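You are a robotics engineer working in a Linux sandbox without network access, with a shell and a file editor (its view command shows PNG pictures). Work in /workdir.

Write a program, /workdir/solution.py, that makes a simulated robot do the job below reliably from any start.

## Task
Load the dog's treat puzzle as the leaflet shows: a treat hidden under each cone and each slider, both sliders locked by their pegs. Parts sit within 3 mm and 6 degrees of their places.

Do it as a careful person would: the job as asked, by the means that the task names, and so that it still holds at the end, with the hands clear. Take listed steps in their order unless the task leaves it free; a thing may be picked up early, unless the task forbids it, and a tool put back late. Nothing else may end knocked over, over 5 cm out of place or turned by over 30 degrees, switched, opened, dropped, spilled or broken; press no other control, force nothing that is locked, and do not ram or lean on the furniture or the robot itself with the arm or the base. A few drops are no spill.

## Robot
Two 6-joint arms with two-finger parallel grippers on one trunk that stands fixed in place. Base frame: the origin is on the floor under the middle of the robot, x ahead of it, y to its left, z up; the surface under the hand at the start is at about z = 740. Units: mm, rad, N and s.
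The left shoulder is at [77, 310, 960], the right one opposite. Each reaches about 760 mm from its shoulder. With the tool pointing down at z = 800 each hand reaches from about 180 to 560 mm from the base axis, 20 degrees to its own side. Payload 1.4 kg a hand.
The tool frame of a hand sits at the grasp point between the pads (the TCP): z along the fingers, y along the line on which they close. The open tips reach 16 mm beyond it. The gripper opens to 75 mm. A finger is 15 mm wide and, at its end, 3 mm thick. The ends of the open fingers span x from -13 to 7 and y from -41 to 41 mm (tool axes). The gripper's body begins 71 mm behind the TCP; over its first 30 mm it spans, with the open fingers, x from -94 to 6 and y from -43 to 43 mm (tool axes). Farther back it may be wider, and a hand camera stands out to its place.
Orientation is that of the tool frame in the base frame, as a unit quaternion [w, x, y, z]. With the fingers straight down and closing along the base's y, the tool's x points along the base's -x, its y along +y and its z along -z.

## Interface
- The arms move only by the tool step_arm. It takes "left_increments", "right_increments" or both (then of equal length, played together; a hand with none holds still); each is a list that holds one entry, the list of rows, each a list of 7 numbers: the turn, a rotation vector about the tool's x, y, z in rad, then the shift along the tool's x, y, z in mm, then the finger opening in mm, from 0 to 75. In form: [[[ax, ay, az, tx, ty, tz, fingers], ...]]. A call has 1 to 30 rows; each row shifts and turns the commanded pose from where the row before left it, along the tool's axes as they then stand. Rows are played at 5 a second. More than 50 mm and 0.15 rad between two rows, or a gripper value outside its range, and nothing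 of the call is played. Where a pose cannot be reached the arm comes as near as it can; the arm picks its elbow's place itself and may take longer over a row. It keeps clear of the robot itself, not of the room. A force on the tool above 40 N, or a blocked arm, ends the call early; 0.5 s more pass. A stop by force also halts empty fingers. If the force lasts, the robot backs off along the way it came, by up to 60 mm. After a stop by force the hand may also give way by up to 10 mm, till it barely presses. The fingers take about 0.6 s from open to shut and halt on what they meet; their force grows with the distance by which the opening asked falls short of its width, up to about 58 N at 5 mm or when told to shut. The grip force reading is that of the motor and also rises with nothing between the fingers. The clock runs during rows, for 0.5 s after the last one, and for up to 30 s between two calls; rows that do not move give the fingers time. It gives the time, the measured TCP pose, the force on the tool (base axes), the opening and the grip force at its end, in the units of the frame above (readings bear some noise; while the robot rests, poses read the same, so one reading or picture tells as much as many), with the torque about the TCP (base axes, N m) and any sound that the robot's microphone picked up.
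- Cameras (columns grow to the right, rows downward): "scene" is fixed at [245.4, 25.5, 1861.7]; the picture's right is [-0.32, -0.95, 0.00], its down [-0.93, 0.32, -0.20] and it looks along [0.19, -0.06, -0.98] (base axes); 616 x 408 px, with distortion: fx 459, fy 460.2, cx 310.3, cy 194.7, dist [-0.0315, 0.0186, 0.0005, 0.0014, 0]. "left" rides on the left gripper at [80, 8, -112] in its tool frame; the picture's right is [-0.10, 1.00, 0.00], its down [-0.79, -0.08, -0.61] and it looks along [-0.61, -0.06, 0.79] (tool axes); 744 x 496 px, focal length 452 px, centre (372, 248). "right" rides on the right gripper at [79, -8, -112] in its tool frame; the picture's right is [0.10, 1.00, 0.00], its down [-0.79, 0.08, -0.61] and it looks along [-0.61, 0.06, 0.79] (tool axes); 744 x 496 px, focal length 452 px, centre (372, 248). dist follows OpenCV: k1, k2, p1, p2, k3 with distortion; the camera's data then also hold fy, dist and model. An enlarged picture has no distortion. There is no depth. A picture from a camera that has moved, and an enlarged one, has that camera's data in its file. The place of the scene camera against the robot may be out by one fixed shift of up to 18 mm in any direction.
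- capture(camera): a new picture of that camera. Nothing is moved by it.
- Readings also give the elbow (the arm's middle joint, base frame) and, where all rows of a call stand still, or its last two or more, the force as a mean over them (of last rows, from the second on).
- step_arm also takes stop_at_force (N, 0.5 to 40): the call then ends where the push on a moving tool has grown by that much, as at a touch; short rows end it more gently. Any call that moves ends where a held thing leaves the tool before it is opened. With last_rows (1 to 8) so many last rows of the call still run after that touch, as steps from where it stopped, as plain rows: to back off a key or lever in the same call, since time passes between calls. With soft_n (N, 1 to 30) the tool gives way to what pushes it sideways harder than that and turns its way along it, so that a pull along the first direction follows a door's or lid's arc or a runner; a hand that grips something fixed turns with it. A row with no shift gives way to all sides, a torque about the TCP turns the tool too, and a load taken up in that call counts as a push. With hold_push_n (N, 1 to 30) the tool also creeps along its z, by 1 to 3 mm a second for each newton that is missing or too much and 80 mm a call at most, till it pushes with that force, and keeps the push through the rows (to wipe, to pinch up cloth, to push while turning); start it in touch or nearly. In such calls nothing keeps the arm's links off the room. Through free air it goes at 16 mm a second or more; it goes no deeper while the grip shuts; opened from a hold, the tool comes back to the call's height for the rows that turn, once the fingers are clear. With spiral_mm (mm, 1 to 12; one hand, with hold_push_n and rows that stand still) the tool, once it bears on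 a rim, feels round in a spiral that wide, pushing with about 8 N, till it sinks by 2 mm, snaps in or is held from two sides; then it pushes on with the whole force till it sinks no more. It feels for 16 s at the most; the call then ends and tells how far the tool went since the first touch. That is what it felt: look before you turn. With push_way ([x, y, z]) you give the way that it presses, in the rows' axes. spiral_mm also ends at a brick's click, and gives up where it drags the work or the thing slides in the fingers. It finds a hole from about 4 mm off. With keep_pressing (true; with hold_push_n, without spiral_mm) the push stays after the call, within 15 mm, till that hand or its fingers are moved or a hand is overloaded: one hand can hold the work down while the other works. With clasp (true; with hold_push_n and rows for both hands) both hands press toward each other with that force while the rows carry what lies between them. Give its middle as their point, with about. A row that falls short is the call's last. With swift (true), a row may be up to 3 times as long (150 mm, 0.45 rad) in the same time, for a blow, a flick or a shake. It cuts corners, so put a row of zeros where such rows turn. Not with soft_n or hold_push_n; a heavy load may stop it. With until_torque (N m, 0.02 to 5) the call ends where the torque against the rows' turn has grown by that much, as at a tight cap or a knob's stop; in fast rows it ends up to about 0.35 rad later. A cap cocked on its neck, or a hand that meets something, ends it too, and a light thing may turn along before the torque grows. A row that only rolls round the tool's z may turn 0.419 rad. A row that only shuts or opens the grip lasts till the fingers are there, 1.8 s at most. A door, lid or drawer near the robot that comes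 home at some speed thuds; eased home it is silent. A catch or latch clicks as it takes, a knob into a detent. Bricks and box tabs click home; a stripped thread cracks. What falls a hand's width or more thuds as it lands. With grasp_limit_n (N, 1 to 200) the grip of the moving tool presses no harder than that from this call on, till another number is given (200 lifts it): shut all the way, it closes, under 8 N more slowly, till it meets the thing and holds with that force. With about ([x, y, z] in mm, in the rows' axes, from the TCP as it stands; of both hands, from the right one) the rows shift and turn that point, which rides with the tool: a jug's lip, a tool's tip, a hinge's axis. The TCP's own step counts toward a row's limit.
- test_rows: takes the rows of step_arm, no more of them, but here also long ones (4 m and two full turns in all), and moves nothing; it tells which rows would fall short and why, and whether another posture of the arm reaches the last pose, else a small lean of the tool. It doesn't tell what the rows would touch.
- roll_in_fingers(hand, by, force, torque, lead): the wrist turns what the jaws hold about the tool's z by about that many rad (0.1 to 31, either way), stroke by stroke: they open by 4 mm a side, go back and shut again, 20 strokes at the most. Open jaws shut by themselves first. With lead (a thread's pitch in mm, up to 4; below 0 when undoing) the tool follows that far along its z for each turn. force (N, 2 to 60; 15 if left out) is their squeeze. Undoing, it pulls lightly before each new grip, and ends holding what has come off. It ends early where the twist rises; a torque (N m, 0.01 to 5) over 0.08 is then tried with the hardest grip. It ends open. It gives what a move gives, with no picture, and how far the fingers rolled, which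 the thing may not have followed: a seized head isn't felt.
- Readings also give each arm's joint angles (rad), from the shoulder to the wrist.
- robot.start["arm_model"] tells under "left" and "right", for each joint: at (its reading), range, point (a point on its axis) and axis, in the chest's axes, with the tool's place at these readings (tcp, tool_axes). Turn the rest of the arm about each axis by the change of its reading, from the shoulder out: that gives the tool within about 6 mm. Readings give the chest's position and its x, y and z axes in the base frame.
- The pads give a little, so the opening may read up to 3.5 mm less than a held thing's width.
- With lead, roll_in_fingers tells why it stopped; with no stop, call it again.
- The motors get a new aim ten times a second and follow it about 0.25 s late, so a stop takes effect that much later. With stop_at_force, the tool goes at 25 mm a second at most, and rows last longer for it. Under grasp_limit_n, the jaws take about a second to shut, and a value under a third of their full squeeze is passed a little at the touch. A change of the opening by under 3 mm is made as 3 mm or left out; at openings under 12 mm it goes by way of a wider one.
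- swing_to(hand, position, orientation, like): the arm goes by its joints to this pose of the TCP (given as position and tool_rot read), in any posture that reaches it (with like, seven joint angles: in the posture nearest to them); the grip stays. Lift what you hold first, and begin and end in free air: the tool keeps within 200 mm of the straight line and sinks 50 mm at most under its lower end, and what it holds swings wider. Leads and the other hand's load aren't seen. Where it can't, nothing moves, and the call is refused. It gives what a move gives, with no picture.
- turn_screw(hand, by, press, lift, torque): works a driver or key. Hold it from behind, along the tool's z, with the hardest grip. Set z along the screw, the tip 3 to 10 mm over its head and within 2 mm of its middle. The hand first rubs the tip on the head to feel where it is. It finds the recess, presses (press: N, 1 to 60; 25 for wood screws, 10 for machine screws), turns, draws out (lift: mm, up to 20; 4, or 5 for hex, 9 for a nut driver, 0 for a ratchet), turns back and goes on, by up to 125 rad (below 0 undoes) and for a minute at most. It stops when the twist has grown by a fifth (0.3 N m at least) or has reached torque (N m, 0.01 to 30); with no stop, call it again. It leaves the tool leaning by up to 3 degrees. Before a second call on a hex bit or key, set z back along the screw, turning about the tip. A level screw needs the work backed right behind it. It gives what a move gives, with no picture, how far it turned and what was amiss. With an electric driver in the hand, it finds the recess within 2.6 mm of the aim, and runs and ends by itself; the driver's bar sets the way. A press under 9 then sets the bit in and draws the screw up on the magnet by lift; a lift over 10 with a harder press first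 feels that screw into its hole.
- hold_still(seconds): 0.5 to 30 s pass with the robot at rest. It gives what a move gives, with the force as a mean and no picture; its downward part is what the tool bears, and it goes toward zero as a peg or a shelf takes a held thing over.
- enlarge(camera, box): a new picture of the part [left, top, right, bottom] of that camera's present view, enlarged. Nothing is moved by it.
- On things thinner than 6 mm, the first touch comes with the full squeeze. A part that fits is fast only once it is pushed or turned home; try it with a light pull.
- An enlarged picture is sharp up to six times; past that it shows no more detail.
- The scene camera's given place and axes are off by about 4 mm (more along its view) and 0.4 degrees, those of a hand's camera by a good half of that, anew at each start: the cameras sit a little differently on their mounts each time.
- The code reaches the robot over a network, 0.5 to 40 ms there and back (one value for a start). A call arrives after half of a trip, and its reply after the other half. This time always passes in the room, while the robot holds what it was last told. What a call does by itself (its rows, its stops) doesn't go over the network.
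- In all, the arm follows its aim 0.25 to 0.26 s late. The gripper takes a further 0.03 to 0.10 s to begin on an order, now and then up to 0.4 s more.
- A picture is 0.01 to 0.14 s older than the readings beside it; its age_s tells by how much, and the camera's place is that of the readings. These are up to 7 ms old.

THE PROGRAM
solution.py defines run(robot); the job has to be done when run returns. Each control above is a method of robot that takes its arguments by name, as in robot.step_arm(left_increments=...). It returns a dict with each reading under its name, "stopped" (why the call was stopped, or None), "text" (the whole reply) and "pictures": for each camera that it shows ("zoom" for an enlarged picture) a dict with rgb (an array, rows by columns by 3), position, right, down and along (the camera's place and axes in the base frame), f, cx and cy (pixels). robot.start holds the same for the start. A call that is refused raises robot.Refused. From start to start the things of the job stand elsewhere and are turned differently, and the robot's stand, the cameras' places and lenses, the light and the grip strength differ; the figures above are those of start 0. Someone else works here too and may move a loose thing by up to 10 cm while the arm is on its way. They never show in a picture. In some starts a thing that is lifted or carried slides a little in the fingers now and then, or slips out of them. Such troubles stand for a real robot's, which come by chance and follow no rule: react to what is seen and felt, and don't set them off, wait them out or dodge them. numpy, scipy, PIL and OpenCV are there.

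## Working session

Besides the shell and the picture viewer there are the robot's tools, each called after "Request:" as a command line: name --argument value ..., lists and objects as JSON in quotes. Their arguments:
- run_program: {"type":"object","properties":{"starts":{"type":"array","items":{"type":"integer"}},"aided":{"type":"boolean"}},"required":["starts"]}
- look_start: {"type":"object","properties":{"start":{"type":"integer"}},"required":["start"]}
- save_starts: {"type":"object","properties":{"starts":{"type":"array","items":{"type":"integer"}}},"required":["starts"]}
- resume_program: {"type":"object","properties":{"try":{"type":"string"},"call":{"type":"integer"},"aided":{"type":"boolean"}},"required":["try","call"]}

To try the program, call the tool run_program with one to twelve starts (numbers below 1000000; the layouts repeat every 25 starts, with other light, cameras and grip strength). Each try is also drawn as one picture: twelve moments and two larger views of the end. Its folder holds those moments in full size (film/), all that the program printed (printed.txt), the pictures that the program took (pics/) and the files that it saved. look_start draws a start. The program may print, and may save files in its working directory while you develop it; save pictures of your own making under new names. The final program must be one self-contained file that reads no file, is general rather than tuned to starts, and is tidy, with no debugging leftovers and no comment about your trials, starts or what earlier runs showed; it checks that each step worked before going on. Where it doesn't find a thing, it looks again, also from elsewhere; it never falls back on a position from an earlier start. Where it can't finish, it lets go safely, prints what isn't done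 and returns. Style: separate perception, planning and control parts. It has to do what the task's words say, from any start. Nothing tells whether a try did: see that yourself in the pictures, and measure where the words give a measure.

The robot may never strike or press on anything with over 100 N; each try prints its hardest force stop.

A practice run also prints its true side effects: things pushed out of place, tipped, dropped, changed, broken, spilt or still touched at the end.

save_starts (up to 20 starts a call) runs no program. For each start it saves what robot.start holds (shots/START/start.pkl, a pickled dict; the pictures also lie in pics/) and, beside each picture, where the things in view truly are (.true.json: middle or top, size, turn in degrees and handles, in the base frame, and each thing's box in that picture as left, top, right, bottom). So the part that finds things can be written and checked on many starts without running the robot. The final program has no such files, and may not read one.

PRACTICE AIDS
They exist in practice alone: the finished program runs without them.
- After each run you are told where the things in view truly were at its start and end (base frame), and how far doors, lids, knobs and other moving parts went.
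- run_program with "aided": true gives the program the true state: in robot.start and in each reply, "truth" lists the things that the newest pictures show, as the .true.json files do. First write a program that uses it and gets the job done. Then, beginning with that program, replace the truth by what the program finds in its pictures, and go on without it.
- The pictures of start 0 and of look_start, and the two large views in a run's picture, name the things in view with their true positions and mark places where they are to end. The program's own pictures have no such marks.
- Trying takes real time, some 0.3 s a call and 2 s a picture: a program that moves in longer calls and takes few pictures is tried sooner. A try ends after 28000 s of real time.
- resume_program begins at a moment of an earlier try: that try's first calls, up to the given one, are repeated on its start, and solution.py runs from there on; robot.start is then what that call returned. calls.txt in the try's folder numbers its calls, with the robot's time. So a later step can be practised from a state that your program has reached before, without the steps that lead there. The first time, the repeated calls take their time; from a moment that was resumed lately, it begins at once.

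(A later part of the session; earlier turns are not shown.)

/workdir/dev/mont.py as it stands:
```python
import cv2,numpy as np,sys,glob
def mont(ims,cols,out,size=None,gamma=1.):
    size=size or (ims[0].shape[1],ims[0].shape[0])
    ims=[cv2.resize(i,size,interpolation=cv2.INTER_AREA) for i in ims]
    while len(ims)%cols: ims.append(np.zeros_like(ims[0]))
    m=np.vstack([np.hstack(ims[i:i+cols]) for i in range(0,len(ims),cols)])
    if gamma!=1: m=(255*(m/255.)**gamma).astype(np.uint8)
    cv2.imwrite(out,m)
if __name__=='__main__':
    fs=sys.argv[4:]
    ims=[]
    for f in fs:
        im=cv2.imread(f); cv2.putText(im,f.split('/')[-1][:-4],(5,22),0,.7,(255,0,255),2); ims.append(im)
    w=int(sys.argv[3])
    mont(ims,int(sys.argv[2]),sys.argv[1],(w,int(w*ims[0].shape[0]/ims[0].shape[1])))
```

```bash
cd /workdir/runs/021_start0; cat printed.txt; grep -v "fit " log.txt | sed -n '20,400p' | cut -c1-190 | awk 'NR<175'
```

```text
[34]   step r n=28 t=54  F=[ 0.3  1.2 -0.6] w=74.9 g=0.1 lag [ 2.14 -0.27 -0.15] q [-91.   8.  91.  81.  -1.  -1.]
[38] SURVEY board [507.78 -87.12] -172.7 [('t', 315, 115), ('t', 399, 94), ('t', 503, 240), ('t', 371, -385), ('t', 437, -356), ('s', 629, 82), ('s', 694, -271), ('p', 593, 205), ('p', 571, 
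[38]   TRUTH board [509.0, -101.0, 756.0] -173.0 
[38] TRANSFER ('right', 'slider', array([ 694.28, -271.1 ,  740.  ]), 'tilt', 45, 'slider 1', np.float64(0.44))
[38] PICK
[40]   step r n=7 t=64  F=[-2.6  0.7 -1.3] w=42.0 g=0.0 lag [ 0.2  -2.65  0.62] q [ -2.  55.  72.  10. -12. -12.]
[41]  slide [-0.12  2.4   4.6 ] 0.89
[43]   step r n=9 t=67  F=[-1.8 -0.4  0.5] w=42.0 g=0.1 lag [ 0.36 -0.8   0.43] q [ -1.  62.  65.  10. -10. -11.]
[45]   step r n=7 t=69  F=[-2.2 -0.1  0.5] w=42.0 g=0.1 lag [ 0.7  -0.27  0.5 ] q [ -1.  67.  58.  12.  -9. -10.]
[47]   step r n=3 t=71 {'grasp_limit_n': 20} F=[ 2.6 -0.7  0.7] w=21.0 g=16.7 lag [ 0.5  -0.17 -1.  ] q [ -0.  67.  58.  11.  -9. -10.]
[48]   step r n=7 t=73  F=[ 0.9  0.8 -0.9] w=21.0 g=15.9 lag [-1.33 -1.9  -4.37] q [ -1.  65.  57.  15.  -9. -10.]
[49]   held [15.69  0.26 24.54] ax [-0.7  -0.01 -0.71] 
[49] PLACE
[50]   step r n=15 t=77  F=[-0.7 -0.1 -1.4] w=21.0 g=16.6 lag [ 1.78  0.49 -3.13] q [ 14.  54.  65.  18. -10. -10.]
[52]   held [15.71  0.18 24.56] ax [-0.71 -0.   -0.71] on board [-132.69   52.29   77.69] axis [-1.11 -0.43] yaw -0.3
[52] ALIGN
[53]   step r n=11 t=80  F=[-1.6 -0.6  0.2] w=21.0 g=15.9 lag [-0.08 -1.    1.73] q [ 14.  56.  70.  10. -10. -10.]
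[55]   held [15.88  0.18 24.39] ax [-0.71 -0.   -0.71] on board [-134.21   52.15   41.99] axis [ 0.05 -0.5 ] yaw 0.2
[56]   step r n=4 t=82  F=[1.2 0.  0.2] w=21.0 g=15.9 lag [-0.88 -1.69 -0.89] q [ 14.  56.  71.   9. -10. -10.]
[58]   held [16.17  0.07 23.88] ax [-0.7  -0.   -0.71] on board [-132.57   51.89   39.04] axis [ 0.18 -0.06] yaw 0.9
[58] INSERT
[58] ALIGN
[59]   step r n=4 t=83  F=[-2.2 -0.5 -0.5] w=21.0 g=16.4 lag [0.58 0.32 0.56] q [14. 57. 70.  9. -9. -9.]
[61]   held [15.91  0.07 24.13] ax [-0.7  -0.   -0.71] on board [-135.16   49.5    36.43] axis [0.6  0.21] yaw -0.3
[62]   step r n=8 t=85  F=[-2.7 -1.2  2.5] w=21.0 g=16.0 lag [2.22 1.71 3.59] q [14. 58. 69.  9. -9. -9.]
[62] ALIGN
[63]   step r n=4 t=87  F=[ 1.8  0.  -1. ] w=21.0 g=16.2 lag [ 0.73  0.12 -1.64] q [14. 57. 69. 10. -9. -9.]
[65]   held [16.94 -0.03 22.84] ax [-0.71 -0.   -0.71] on board [-132.96   49.52   33.19] axis [-0.7   0.19] yaw -0.9
[66]   step r n=4 t=88  F=[-3.2 -1.4  0.8] w=21.0 g=16.2 lag [-1.79  0.74 -1.68] q [ 14.  57.  70.   9. -10. -10.]
[68]   held [16.91 -0.11 22.87] ax [-0.71 -0.   -0.71] on board [-132.12   49.38   34.11] axis [-0.25  0.05] yaw -0.2
[69]   step r n=4 t=90  F=[-2.1 -0.3  0.3] w=21.0 g=16.1 lag [0.79 0.9  1.52] q [ 14.  57.  69.   9. -10. -10.]
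[71]   held [16.99 -0.13 22.72] ax [-0.71 -0.01 -0.71] on board [-134.97   48.92   37.38] axis [0.23 0.18] yaw 0.1
[72]   step r n=4 t=91  F=[-2.3 -0.1  0.7] w=21.0 g=15.8 lag [0.93 0.08 1.87] q [ 14.  57.  69.   9. -10. -10.]
[74]   held [17.4  -0.13 22.17] ax [-0.71 -0.01 -0.71] on board [-134.2    49.32   37.47] axis [0.33 0.18] yaw 0.4
[75]   step r n=4 t=93  F=[-1.2 -0.7  0.9] w=21.0 g=16.3 lag [0.4  0.28 1.16] q [ 14.  57.  69.   9.  -9. -10.]
[77]   held [17.56 -0.07 22.  ] ax [-0.7  -0.   -0.71] on board [-134.37   50.56   37.02] axis [ 0.28 -0.15] yaw 0.2
[78]   step r n=4 t=94  F=[-2.5 -0.9  0.3] w=21.0 g=15.7 lag [ 0.8  -0.96  0.22] q [ 14.  58.  68.  10.  -9. -10.]
[80]   held [17.64 -0.03 21.9 ] ax [-0.71 -0.   -0.71] on board [-134.1    50.31   35.66] axis [-0.1  -0.15] yaw 0.2
[81]   step r n=7 t=96  F=[-1.3 -0.4  0.4] w=21.0 g=16.0 lag [-0.74 -0.64  0.3 ] q [ 14.  58.  69.  10. -10. -10.]
[82]   step r n=8 t=98  F=[-0.9  0.   1. ] w=21.0 g=15.9 lag [-0.66 -0.56  1.13] q [ 14.  59.  69.   8. -10. -10.]
[84]   held [17.28  0.14 22.37] ax [-0.7  -0.01 -0.71] on board [-134.28   50.92   22.27] axis [ 0.04 -0.02] yaw -0.3
[84] SLIDE
[85]   step r n=3 t=100  F=[-0.9 -0.6  0.7] w=28.0 g=0.0 lag [-0.26 -0.66  1.23] q [ 14.  59.  69.   8. -10. -10.]
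[86]   step r n=3 t=101 {'grasp_limit_n': 3} F=[-0.7 -0.9 -0.2] w=21.7 g=3.4 lag [-1.26 -0.66  0.03] q [ 14.  59.  70.   7. -10. -10.]
[87]   held [16.24  0.08 21.19] ax [-0.7  -0.01 -0.71] on board [-133.63   51.     22.75] axis [0.02 0.34] yaw -0.3
[88]   step r n=10 t=104  F=[ 2.4 -0.2  0.3] w=21.7 g=3.4 lag [2.52 0.14 1.46] q [ 14.  54.  79.   2. -10. -10.]
[90]   held [17.7   0.15 18.62] ax [-0.69 -0.01 -0.72] on board [-112.95   52.42   22.34] axis [1.61 0.6 ] yaw 1.3
[91]   step r n=10 t=107  F=[4.  0.9 0.4] w=21.7 g=3.7 lag [ 3.74 -0.96  2.23] q [15. 51. 85. -1. -8. -9.]
[93]   held [17.28  0.03 18.59] ax [-0.69 -0.01 -0.73] on board [-95.44  51.73  22.68] axis [ 1.58 -0.03] yaw 0.3
[94]   step r n=10 t=109  F=[1.6 1.  1.4] w=21.7 g=3.7 lag [ 3.76 -1.52  1.39] q [15. 48. 91. -3. -7. -9.]
[96]   held [17.1   0.07 18.52] ax [-0.68 -0.01 -0.73] on board [-77.5   51.87  22.84] axis [1.66 0.01] yaw 0.0
[97]   step r n=10 t=112  F=[ 1.8 -0.7  1.5] w=21.7 g=4.1 lag [ 5.17 -1.38  2.1 ] q [15. 46. 96. -4. -7. -8.]
[99]   held [16.74 -0.   18.6 ] ax [-0.67 -0.01 -0.74] on board [-61.52  51.85  22.8 ] axis [1.63 0.07] yaw -0.5
[100]   step r n=7 t=114  F=[2.  0.2 0.3] w=21.7 g=4.4 lag [ 3.51 -1.91  2.04] q [16. 44. 98. -4. -7. -8.]
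[102]   held [16.57 -0.05 18.42] ax [-0.66 -0.01 -0.75] on board [-50.51  52.    22.77] axis [1.72 0.47] yaw -0.1
[103]   step r n=4 t=116  F=[-0.9 -0.9  1.1] w=21.7 g=3.8 lag [ 1.38 -1.79  2.05] q [16. 44. 98. -3. -7. -8.]
[105]   held [16.31 -0.08 18.6 ] ax [-0.65 -0.01 -0.76] on board [-48.23  51.95  23.04] axis [ 1.31 -0.  ] yaw 0.1
[105] RELEASE
[106]   step r n=3 t=117  F=[-0.7 -2.2  3. ] w=31.1 g=0.1 lag [ 2.88 -2.09  3.55] q [16. 44. 97. -2. -6. -8.]
[107]   step r n=8 t=119  F=[ 0.8  0.3 -0.4] w=31.5 g=0.0 lag [-1.42 -1.13 -1.37] q [16. 40. 97.  2. -6. -9.]
[109]   free slider on board [-50.12  50.49  23.5 ] axis [-0.01  0.61] yaw 1.3
[110]   step r n=30 t=126  F=[ 0.1  2.3 -0.8] w=31.5 g=0.0 lag [ 1.84 -2.17  1.15] q [-91.   9.  91.  81.  -1.  -1.]
[114] SURVEY board [507.81 -87.12] -172.7 [('t', 315, 115), ('t', 399, 94), ('t', 503, 240), ('t', 371, -385), ('t', 437, -356), ('s', 629, 82), ('p', 593, 205), ('p', 571, -258), ('c', 494,
[114]   TRUTH board [509.0, -101.0, 756.0] -173.0 slider [-53.3  49.9  38. ] t0
[114] TRANSFER ('left', 'slider', array([629.22,  81.53, 740.  ]), 'tilt', 45, 'slider 2', np.float64(0.64))
[114] PICK
[116]   step l n=1 t=135  F=[-1.4  0.3  1. ] w=42.0 g=0.0 lag [-3.71 -1.6   0.16] q [-30.  57.  66.  21. -29. -31.]
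[117]  slide [ 0.1  -1.13 -0.86] 0.93
[119]   step l n=9 t=137  F=[-1.6  0.6  0.1] w=42.0 g=0.0 lag [-1.16  0.29  0.6 ] q [-28.  62.  63.  17. -26. -27.]
[121]   step l n=8 t=139  F=[ 0.5 -0.6  0.4] w=42.0 g=0.1 lag [ 0.97 -0.13  1.13] q [-27.  66.  58.  17. -25. -26.]
[123]   step l n=3 t=142 {'grasp_limit_n': 20} F=[ 1.4 -1.1  1.5] w=21.0 g=16.9 lag [ 1.27 -0.53 -0.47] q [-27.  67.  57.  18. -25. -26.]
[124]   step l n=7 t=144  F=[ 1.3 -0.9 -0.4] w=21.0 g=16.7 lag [ 1.39 -0.85 -2.96] q [-27.  65.  55.  22. -25. -26.]
[125]   held [16.05 -0.13 25.27] ax [-0.7  -0.   -0.71] 
[125] PLACE
[126]   step l n=27 t=150  F=[-0.4  0.3 -0.4] w=21.0 g=16.8 lag [ 0.18  1.62 -0.08] q [-54.  41.  86.   8.   7.  10.]
[128]   held [16.57  0.03 24.05] ax [-0.7  -0.01 -0.71] on board [134.62  45.77  84.8 ] axis [0.32 0.65] yaw -179.5
[128] ALIGN
[129]   step l n=13 t=154  F=[ 1.7 -1.5 -1.1] w=21.0 g=17.0 lag [ 0.41  0.27 -1.04] q [-54.  47.  88.   1.   8.  10.]
[131]   held [16.73  0.09 23.82] ax [-0.7  -0.01 -0.71] on board [133.97  50.63  38.64] axis [0.01 0.39] yaw 180.0
[131] INSERT
[131] ALIGN
[132]   step l n=4 t=155  F=[ 0.2  0.2 -0.7] w=21.0 g=16.7 lag [-0.18  0.73 -0.13] q [-53.  47.  89.  -1.   8.  10.]
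[134]   held [16.71  0.08 23.85] ax [-0.7  -0.01 -0.71] on board [134.59  49.56  35.35] axis [-0.05  0.01] yaw 179.9
[135]   step l n=7 t=157  F=[-1.6  0.6  0.6] w=21.0 g=17.4 lag [ 0.11 -0.64  0.18] q [-54.  48.  88.  -1.   8.  10.]
[136]   step l n=8 t=160  F=[-0.2  0.  -0.1] w=21.0 g=16.8 lag [ 0.62 -1.61  1.21] q [-53.  49.  88.  -2.   8.  10.]
[138]   held [16.86  0.08 23.73] ax [-0.71 -0.01 -0.71] on board [133.53  50.75  22.48] axis [-0.41  0.39] yaw 179.8
[138] SLIDE
[139]   step l n=3 t=161  F=[-1.1  0.9  0.5] w=28.0 g=0.1 lag [ 0.52 -2.11  0.71] q [-54.  49.  88.  -2.   8.  10.]
[140]   step l n=3 t=162 {'grasp_limit_n': 3} F=[0.5 0.8 1.1] w=21.7 g=3.7 lag [ 0.52 -2.01  0.71] q [-54.  49.  88.  -2.   8.  10.]
[141]   held [17.05  0.15 23.58] ax [-0.71 -0.01 -0.71] on board [133.72  50.82  21.95] axis [-0.22  0.51] yaw 179.7
[142]   step l n=10 t=165  F=[-1.5  0.9  0.4] w=21.7 g=4.1 lag [ 1.08 -0.94  1.52] q [-51.  51.  84.  -1.  10.  11.]
[144]   held [17.41  0.09 22.22] ax [-0.71 -0.01 -0.71] on board [111.59  50.08  22.51] axis [ 0.04 -0.05] yaw 178.1
[145]   step l n=10 t=168  F=[-2.2  2.6  1.2] w=21.7 g=4.1 lag [-0.24 -1.35  0.91] q [-50.  54.  80.   2.  10.  11.]
[147]   held [18.21  0.07 20.46] ax [-0.71 -0.01 -0.71] on board [91.05 49.7  22.16] axis [-0.15  0.07] yaw 179.6
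[148]   step l n=10 t=170  F=[-2.8  2.8  1.5] w=21.7 g=3.7 lag [ 0.82 -1.16  0.65] q [-48.  57.  74.   4.  11.  13.]
[150]   held [18.42 -0.16 19.13] ax [-0.7  -0.01 -0.72] on board [68.94 49.79 22.07] axis [ 0.29 -0.96] yaw 177.8
[151]   step l n=10 t=173  F=[-1.5  2.3  1.9] w=21.7 g=3.8 lag [-1.18 -1.82  0.29] q [-46.  60.  67.   8.  10.  12.]
[153]   held [18.87 -0.04 19.22] ax [-0.7  -0.   -0.71] on board [47.84 50.91 20.04] axis [-0.5  -0.08] yaw 179.4
[153] RELEASE
[154]   step l n=3 t=175  F=[-1.2  0.7  0.5] w=31.5 g=0.0 lag [ 0.42 -1.22  0.49] q [-46.  60.  66.   9.  10.  12.]
[155]   step l n=8 t=177  F=[ 0.4  1.4 -1.1] w=31.5 g=0.1 lag [-0.01 -1.39 -1.88] q [-46.  58.  65.  13.  10.  12.]
[157]   free slider on board [47.88 51.07 21.85] axis [-0.29  0.07] yaw -179.3
[158]   step l n=30 t=184  F=[-2.4 -0.6 -0.4] w=31.5 g=0.1 lag [-1.48 -2.03 -1.81] q [28.  4. 97. 79.  1.  2.]
[162] SURVEY board [507.83 -87.18] -172.7 [('t', 315, 115), ('t', 399, 94), ('t', 503, 240), ('t', 371, -385), ('t', 437, -356), ('p', 593, 205), ('p', 571, -258), ('c', 494, 100), ('c', 522
[162]   TRUTH board [509.0, -101.0, 756.0] -173.0 slider [48.6 51.5 38. ] t0; slider [-53.3  49.9  38. ] t0
[162] TRANSFER ('right', 'peg', array([ 570.55, -257.71,  740.  ]), 'tilt', 35, 'peg behind slider 1', np.float64(0.37))
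[162] PICK
[164]   step r n=3 t=193  F=[1.7 0.1 0.8] w=47.6 g=0.1 lag [-2.74 -3.17 -0.72] q [  3.  33. 101.  12.   1.   2.]
[165]  slide [0.32 2.7  1.5 ] 0.87
[167]   step r n=9 t=195  F=[-2.  -0.9  0. ] w=47.6 g=0.1 lag [ 1.06 -0.92  0.37] q [ 3. 39. 98.  9.  1.  2.]
[169]   step r n=7 t=197  F=[-1.1 -0.3  0.4] w=47.6 g=0.1 lag [-0.35  0.07 -0.38] q [ 4. 43. 95.  8.  1.  2.]
[171]   step r n=3 t=200 {'grasp_limit_n': 20} F=[-0.5  0.3 -0.6] w=26.9 g=16.5 lag [ 0.55 -0.33 -1.28] q [ 4. 43. 95.  7.  1.  2.]
[172]   step r n=7 t=202  F=[ 0.2 -0.4 -1.2] w=26.9 g=15.3 lag [-0.1   0.19 -2.85] q [ 4. 41. 94. 11.  1.  2.]
[173]   held [23.14 -0.39 40.46] ax [-0.57  0.01 -0.82] 
[173] PLACE
[174]   step r n=15 t=205  F=[-2.4 -0.4 -0.1] w=26.9 g=15.8 lag [ 1.79  0.95 -1.22] q [17. 49. 65. 33.  5.  8.]
[176]   held [23.24 -0.17 40.38] ax [-0.57  0.   -0.82] on board [-88.49  51.64  81.44] axis [-0.59  0.12] yaw -179.9
[176] ALIGN
[177]   step r n=12 t=209  F=[-1.  -0.6  0.6] w=26.9 g=15.9 lag [-1.11 -0.41 -0.3 ] q [17. 51. 70. 24.  5.  8.]
[179]   held [22.89 -0.11 40.74] ax [-0.57  0.   -0.82] on board [-89.79  50.28  39.11] axis [-0.13 -0.02] yaw -179.8
[179] INSERT
[179] ALIGN
[180]   step r n=6 t=210  F=[-0.1  0.3  0.2] w=26.9 g=15.6 lag [0.63 1.01 0.47] q [17. 53. 71. 22.  5.  8.]
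[182]   held [22.9  -0.09 40.64] ax [-0.57  0.   -0.82] on board [-91.34  49.18  25.06] axis [0.3  0.02] yaw -179.8
[183]   step r n=4 t=212  F=[ 1.2  0.9 -0.5] w=26.9 g=15.9 lag [-0.79 -0.39 -2.27] q [17. 53. 72. 21.  5.  8.]
[185]   held [22.7  -0.03 40.85] ax [-0.57  0.   -0.82] on board [-89.08  49.61  21.8 ] axis [0.08 0.07] yaw 180.0
[186]   step r n=4 t=213  F=[-1.   0.2 -0.4] w=26.9 g=15.6 lag [ 0.81 -0.87 -0.42] q [17. 53. 71. 22.  5.  8.]
[188]   held [22.8  -0.07 40.75] ax [-0.57  0.   -0.82] on board [-90.24  49.41  24.21] axis [0.16 0.04] yaw 180.0
[189]   step r n=7 t=216  F=[-0.4  1.1  0.6] w=26.9 g=16.1 lag [-0.87 -0.93  1.42] q [17. 53. 72. 21.  5.  8.]
[190]   step r n=10 t=218  F=[-1.8 -0.2 -0.4] w=26.9 g=15.2 lag [-1.5   0.46  1.46] q [17. 54. 73. 19.  5.  8.]
[192]   held [22.61 -0.08 40.98] ax [-0.57  0.   -0.82] on board [-89.45  50.25   8.92] axis [ 0.12 -0.  ] yaw 179.9
[192] RELEASE
[193]   step r n=3 t=220  F=[-1.4 -1.2 -0.4] w=38.1 g=0.2 lag [-0.8   0.96  2.06] q [17. 54. 72. 19.  5.  8.]
[194]   step r n=8 t=222  F=[-0.1  0.2 -0.4] w=38.1 g=0.0 lag [-1.19  1.07 -0.1 ] q [17. 51. 71. 24.  5.  8.]
[196]   free peg on board [-89.27  50.2    8.1 ] axis [-0.2   0.01] yaw -180.0
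[198]   step r n=2 t=229  F=[-0.1  1.3  0.3] w=38.1 g=0.0 lag [0.04 0.53 2.65] q [-91.   8.  91.  81.  -1.  -1.]
[202] SURVEY board [507.85 -87.18] -172.7 [('t', 315, 115), ('t', 399, 94), ('t', 503, 240), ('t', 371, -385), ('t', 437, -356), ('p', 593, 205), ('c', 494, 100), ('c', 522, 179), ('c', 531,
[202]   TRUTH board [509.0, -101.0, 756.0] -173.0 slider [48.6 51.5 38. ] t0; slider [-49.2  50.4  38. ] t0; peg [-89.5  50.3  33. ] t0
[202] TRANSFER ('left', 'peg', array([593.17, 204.6 , 740.  ]), 'tilt', 40, 'peg behind slider 2', np.float64(0.54))
[202] PICK
[203]   step l n=25 t=236  F=[0.6 0.  0.5] w=47.6 g=0.1 lag [ 0.86 -0.7  -0.94] q [-14.  38.  96.   7.  -8.  -7.]
[204]  slide [-0.89 -2.93 -3.3 ] 0.83
[206]   step l n=9 t=238  F=[-1.   0.7  0.7] w=47.6 g=0.1 lag [-0.04  2.29  0.48] q [-14.  43.  95.   3.  -8.  -7.]
[208]   step l n=8 t=241  F=[-0.7 -0.3  0.8] w=47.6 g=0.0 lag [ 1.05 -0.19  1.18] q [-13.  47.  91.   3.  -8.  -7.]
[210]   step l n=3 t=243 {'grasp_limit_n': 20} F=[ 0.1 -0.8  0.4] w=26.9 g=15.5 lag [ 1.35 -0.19  0.48] q [-14.  47.  90.   3.  -8.  -7.]
[211]   step l n=7 t=245  F=[ 0.9  0.2 -0.9] w=26.9 g=16.0 lag [ 0.31 -0.23 -2.11] q [-14.  44.  89.   7.  -8.  -7.]
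[212]   held [27.49  0.33 38.93] ax [-0.64 -0.01 -0.77] 
[212] PLACE
[213]   step l n=26 t=251  F=[-1.   2.8  0.1] w=26.6 g=16.4 lag [ 1.15 -0.98  0.15] q [-55.  54.  56.  35. -19. -23.]
[215]   held [27.76  0.25 39.74] ax [-0.64 -0.01 -0.77] on board [90.26 49.57 83.55] axis [-0.36  0.34] yaw 149.7
[215] ALIGN
[216]   step l n=12 t=254  F=[-0.8  1.6  0.6] w=26.6 g=16.3 lag [-0.77 -0.39  0.04] q [-56.  56.  61.  27. -20. -23.]
[218]   held [27.57  0.07 39.88] ax [-0.64 -0.   -0.77] on board [89.98 50.66 39.58] axis [-0.02  0.2 ] yaw 150.1
[218] INSERT
[218] ALIGN
[219]   step l n=7 t=256  F=[ 0.4 -0.4  1.1] w=26.6 g=16.8 lag [0.14 0.77 1.81] q [-56.  57.  63.  24. -20. -23.]
[221]   held [27.54  0.08 39.94] ax [-0.64 -0.   -0.77] on board [90.72 50.25 26.21] axis [0.06 0.1 ] yaw 150.1
[222]   step l n=4 t=258  F=[ 0.1 -0.8  0. ] w=26.6 g=15.9 lag [-0.74  1.18 -0.9 ] q [-56.  57.  64.  24. -20. -23.]
[224]   held [27.55  0.08 39.93] ax [-0.64 -0.   -0.77] on board [91.4  48.79 23.4 ] axis [-0.02  0.26] yaw 150.1
[225]   step l n=4 t=259  F=[-0.2 -0.4  1.1] w=26.6 g=16.1 lag [ 0.79  0.46 -0.33] q [-55.  57.  64.  24. -20. -23.]
[227]   held [27.55  0.07 39.94] ax [-0.64 -0.   -0.77] on board [89.58 50.26 24.31] axis [-0.02 -0.21] yaw 150.0
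[228]   step l n=7 t=261  F=[-1.4  1.1  0.6] w=26.6 g=16.4 lag [ 0.61 -0.05 -0.47] q [-55.  58.  64.  23. -19. -23.]
[229]   step l n=9 t=264  F=[-1.6  0.9  2.3] w=26.6 g=16.2 lag [ 0.15 -0.24  0.56] q [-55.  58.  64.  21. -19. -23.]
[231]   held [27.65  0.06 39.86] ax [-0.64 -0.   -0.77] on board [89.62 50.    8.2 ] axis [-0.38 -0.  ] yaw 149.9
[231] RELEASE
[232]   step l n=3 t=265  F=[-0.6 -1.4  1.1] w=37.8 g=0.0 lag [ 0.35 -0.94  0.36] q [-55.  59.  65.  21. -20. -23.]
[233]   step l n=8 t=267  F=[-0.2  0.1  0. ] w=37.8 g=0.0 lag [ 1.38 -1.12 -2.17] q [-55.  56.  62.  25. -19. -23.]
[235]   free peg on board [89.59 50.03  8.09] axis [-0.05 -0.01] yaw 150.0
[236]   step l n=30 t=274  F=[-1.  -1.3 -1.1] w=37.8 g=0.1 lag [ 1.02  0.67 -3.91] q [28.  4. 96. 79.  1.  2.]
[240] SURVEY board [507.84 -87.14] -172.7 [('t', 315, 115), ('t', 399, 94), ('t', 503, 240), ('t', 371, -385), ('t', 437, -356), ('c', 494, 100), ('c', 522, 179), ('c', 531, -459)] filled 9
[240]   TRUTH board [509.0, -101.0, 756.0] -173.0 slider [48.6 51.5 38. ] t0; peg [89.8 50.4 33. ] t0; slider [-49.2  50.4  38. ] t0; peg [-89.5  50.3  33. ] t0
[240] TRANSFER ('left', 'cone', array([522.39, 178.95, 740.  ]), 'tilt', 15, 'cone 3', np.float64(0.01))
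[240] PICK
[241]   step l n=25 t=281  F=[-0.7  0.2 -0.1] w=45.8 g=0.0 lag [-0.85 -2.58 -0.05] q [-17.  46.  73.  47.  -3. -13.]
```

View /workdir/runs/021_start0/film.png

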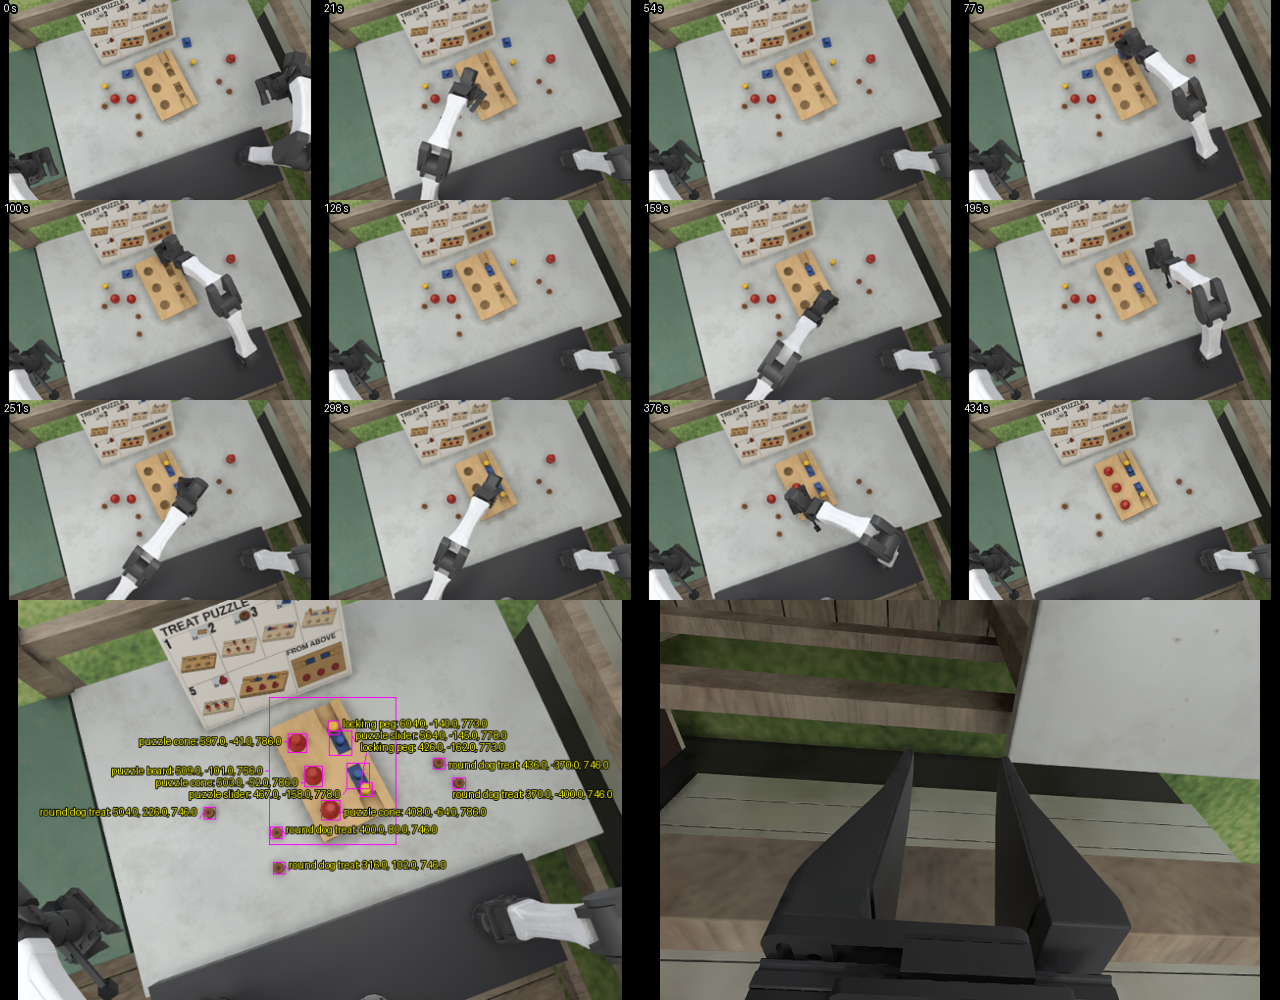

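```bash
cd /workdir/runs/021_start0; python3 /workdir/dev/mont.py /tmp/m.png 3 560 d/0049_slider.jpg d/0080_slider.jpg d/0087_slider.jpg d/0090_slider.jpg d/0099_slider.jpg d/0105_slider.jpg d/0109_slider.jpg d/0153_slider.jpg d/0157_slider.jpg; grep "fit slider" log.txt | cut -c1-150 | head -60
```

```text
[42]  fit slider 188/253 [-0.42  0.13 -1.82  3.77  0.53 -1.38] at [ 697.93 -268.17  743.23]
[44]  fit slider 176/252 [-0.08 -0.    0.03  0.13  0.01  0.47] at [ 698.07 -268.16  743.69]
[46]  fit slider 178/251 [ 0.05  0.03 -0.49  0.84  0.25  0.13] at [ 698.9  -267.91  743.82]
[49]  fit slider 160/214 [ 0.45 -0.38  0.5  -0.12  0.24  0.15] at [ 697.37 -269.98  764.57]
[52]  fit slider 145/214 [-0.22  0.05 -0.25  0.04 -0.07 -0.03] at [ 648.67 -119.3   821.81]
[55]  fit slider 146/212 [-0.21  0.02  0.58 -0.22 -0.11 -0.  ] at [ 649.74 -117.96  785.86]
[58]  fit slider 146/216 [ 0.26 -0.1   0.66 -0.45 -0.35  0.15] at [ 647.96 -118.07  783.12]
[61]  fit slider 155/213 [-0.04 -0.36 -0.46  0.32  0.16  0.01] at [ 650.12 -115.38  780.19]
[65]  fit slider 154/215 [-0.13  0.64 -0.57 -1.43 -0.81  0.18] at [ 648.38 -116.58  777.82]
[68]  fit slider 147/215 [ 0.07 -0.03 -0.16  0.08 -0.04  0.01] at [ 647.59 -116.32  778.43]
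[71]  fit slider 145/215 [ 0.02  0.04  0.28 -0.14 -0.1   0.04] at [ 650.26 -115.77  781.42]
[74]  fit slider 143/215 [ 0.06 -0.13  0.35 -0.61 -0.3   0.09] at [ 649.84 -117.07  781.51]
[77]  fit slider 142/213 [-0.04 -0.13 -0.08 -0.23 -0.06  0.01] at [ 650.01 -117.58  780.72]
[80]  fit slider 152/213 [-0.03  0.05  0.05 -0.14 -0.02  0.01] at [ 650.22 -118.12  779.41]
[84]  fit slider 98/148 [ 0.14 -0.07 -0.41  0.45  0.41 -0.07] at [ 649.94 -117.96  765.78]
[87]  fit slider 93/147 [ 0.35  0.07 -0.02 -0.61 -0.21  0.47] at [ 649.31 -118.13  766.25]
[90]  fit slider 76/129 [ 0.24 -0.74  1.35 -2.59 -1.25  0.73] at [ 627.61 -120.78  766.12]
[93]  fit slider 76/120 [ 0.19 -0.58  0.19  0.3   0.02  0.33] at [ 610.01 -122.12  766.74]
[96]  fit slider 79/117 [ 0.32 -0.57  0.02  0.05  0.08  0.17] at [ 592.2  -124.69  765.99]
[99]  fit slider 70/104 [ 0.23 -0.62 -0.36  0.31  0.07  0.19] at [ 576.03 -126.87  765.86]
[102]  fit slider 56/88 [ 0.38 -0.75  0.17  0.02 -0.04  0.25] at [ 564.81 -128.83  765.81]
[105]  fit slider 54/88 [ 0.14 -0.6   0.17  0.3   0.11  0.04] at [ 562.58 -129.    765.62]
[109]  fit slider 69/133 [ 0.59  0.07  1.27  2.16 -0.22  1.51] at [ 565.17 -127.65  766.46]
[118]  fit slider 178/257 [-0.35  0.45 -2.43 -0.24 -0.11 -0.16] at [629.08  80.29 738.98]
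[120]  fit slider 199/255 [-0.   -0.26 -0.72  0.41  1.84  0.37] at [629.49  82.13 739.35]
[122]  fit slider 199/252 [ 0.38 -0.08  0.86 -0.06  0.28  0.39] at [629.42  82.41 739.74]
[125]  fit slider 139/217 [-0.19 -0.09 -0.6   1.57  0.17 -0.4 ] at [632.53  80.65 761.38]
[128]  fit slider 144/216 [ 0.17 -0.21  0.53 -0.41  1.17  0.5 ] at [ 380.91 -150.91  825.42]
[131]  fit slider 145/216 [-0.05  0.05  0.05 -0.06  0.27  0.05] at [ 382.27 -154.77  779.66]
[134]  fit slider 150/216 [-0.01 -0.04 -0.03  0.01 -0.03 -0.  ] at [ 381.9  -153.5   776.38]
[138]  fit slider 111/158 [ 0.36  0.33  0.05 -0.09  0.17 -0.02] at [ 382.99 -155.5   763.21]
[141]  fit slider 110/162 [ 0.15 -0.17 -0.12  0.13  0.06 -0.54] at [ 382.8  -155.6   762.68]
[144]  fit slider 108/138 [-0.08  0.02 -1.9  -0.59  1.07  0.7 ] at [ 405.02 -151.75  763.33]
[147]  fit slider 92/120 [ 0.09  0.02 -0.23 -0.88  1.59  0.67] at [ 425.71 -148.48  762.78]
[150]  fit slider 59/96 [-0.96 -0.38 -2.16 -0.72  0.86  0.78] at [ 447.67 -146.28  762.49]
[153]  fit slider 42/84 [ 0.19  0.35 -0.33 -0.03  0.27 -0.39] at [ 468.31 -145.25  760.75]
[157]  fit slider 138/162 [ 0.03  0.31  0.71  0.26 -1.05 -0.13] at [ 467.56 -146.64  763.07]
```

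View /tmp/m.png

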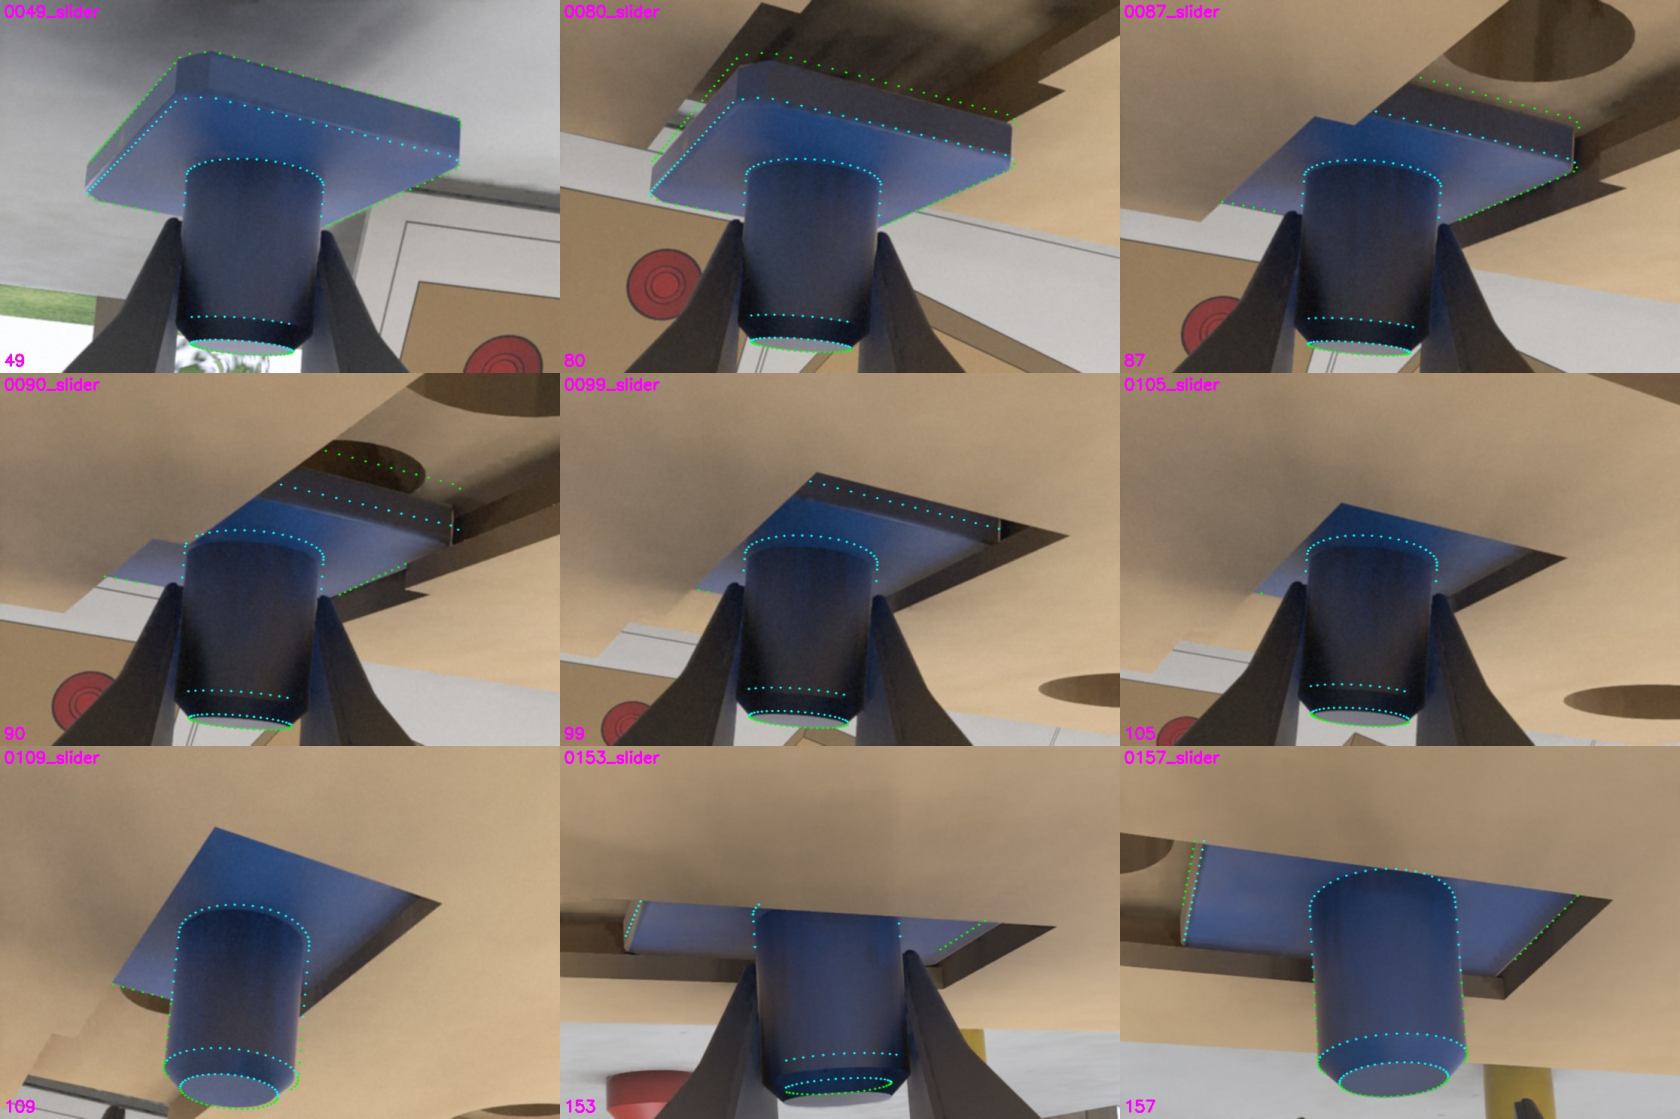

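```bash
cd /workdir/runs; for r in 013 014 015 016 017; do echo == $r; head -50 ${r}_start0/printed.txt | cut -c1-120; done; cat /workdir/dev/e4.py
```

```text
== 013
lost 30 1.5 1 42.3 0.4
lost 30 1.5 1 42.3 0.9
== 014
== 015
Traceback (most recent call last):
  File "solution.py", line 6, in run
    job.park();job.survey();job.calibrate('right')
                            ~~~~~~~~~~~~~^^^^^^^^^
  File "/workdir/dev/sol.py", line 1359, in calibrate
    handler.sight_board(wide=True)
    ~~~~~~~~~~~~~~~~~~~^^^^^^^^^^^
  File "/workdir/dev/sol.py", line 1214, in sight_board
    raise Setback("the board is not where it should be")
sol.Setback: the board is not where it should be
== 016
Traceback (most recent call last):
  File "solution.py", line 11, in run
    H.pick(th,grips[i,j]);H.place(slot)
                          ~~~~~~~^^^^^^
  File "/workdir/dev/trc.py", line 26, in g
    r=f(*a,**k)
  File "/workdir/dev/sol.py", line 1278, in place
    self.sight_board(wide=True)
    ~~~~~~~~~~~~~~~~^^^^^^^^^^^
  File "/workdir/dev/sol.py", line 1214, in sight_board
    raise Setback("the board is not where it should be")
sol.Setback: the board is not where it should be
== 017
Traceback (most recent call last):
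  File "solution.py", line 11, in run
    H.pick(th,grips[i,j])
    ~~~~~~^^^^^^^^^^^^^^^
  File "/workdir/dev/trc.py", line 26, in g
    r=f(*a,**k)
  File "/workdir/dev/sol.py", line 1263, in pick
    raise Setback(f"the {shape.name} is not where it should be")
sol.Setback: the treat is not where it should be
from trc import *
def run(robot):
    robot=Proxy(robot);job=Job(robot);sol.SQUEEZE[TREAT]=2
    ready(job,['right'])
    H=job.handlers['right'];a=H.arm;out=[]
    th=min((t for t in job.world.loose if t.shape is TREAT),key=lambda t:length(t.pose[:2,3]-(440,-350)))
    grips=upright_grips(TREAT);c=job.planner.pick_costs('right',th,grips);i=list(np.degrees(TILTS).round()).index(15);j=c[i].argmin()
    H.pick(th,grips[i,j]);a.move(raised(th.pose,1)@inverse(H.held.pose),stride=5,rest=3);a.set_opening(45)
    pose=H.measure(TREAT,th.pose,[.01,.01,.05,3,3,2]);pose[:3,:3]=th.pose[:3,:3]
    rng=np.random.default_rng()
    for tl,dx in ((15,-4),(15,0),(15,3.5),(15,-2)):
      for tip in (4,7):
        for k in range(12):
          op=(35,38,42,50)[k%4];lim=(3,4,5)[k//4]
          grip=raised(grips[list(np.degrees(TILTS).round()).index(tl),j],tip-4);grip=moved(*-dx*np.cross(grip[:3,1],UP))@grip
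          if k==0:
              a.move(raised(pose@grip,8),rest=3);pose=H.measure(TREAT,pose,[.01,.01,.05,3,3,2]);pose[:3,:3]=th.pose[:3,:3]
          a.move(pose@grip,stride=5,rest=2);a.set_opening(0,grasp_limit_n=lim);H.held=Thing(TREAT,inverse(a.pose)@pose);H.held.pose[1,3]=0
          w0,g0=a.read('width'),a.read('grasp_force')
          base=pose.copy();a.move(raised(base,15.2-tip)@inverse(H.held.pose),stride=5,rest=2)
          try: H.check_held()
          except Setback as e: print('lost',tl,tip,lim,w0,g0);a.set_opening(45);pose=H.measure(TREAT,base,[.01,.01,.05,3,3,1]);continue
          p0=a.pose@H.held.pose;hp=H.held.pose.copy()
          a.set_opening(op);a.opening=45.;a.wait(1);g=p0.copy();g[:3,:3]=base[:3,:3];g[2,3]=base[2,3]
          pose=H.measure(TREAT,g,[.01,.01,.05,3,3,1]);pose[:3,:3]=th.pose[:3,:3];d=(pose-p0)[:3,3]
          y=a.pose[:3,1];x=np.cross(y,UP);out.append((dx,tip,op,lim,w0,g0,*hp[:3,3],lean(p0)*57,d@x,d@y,d[2]));np.save('out.npy',out)
```

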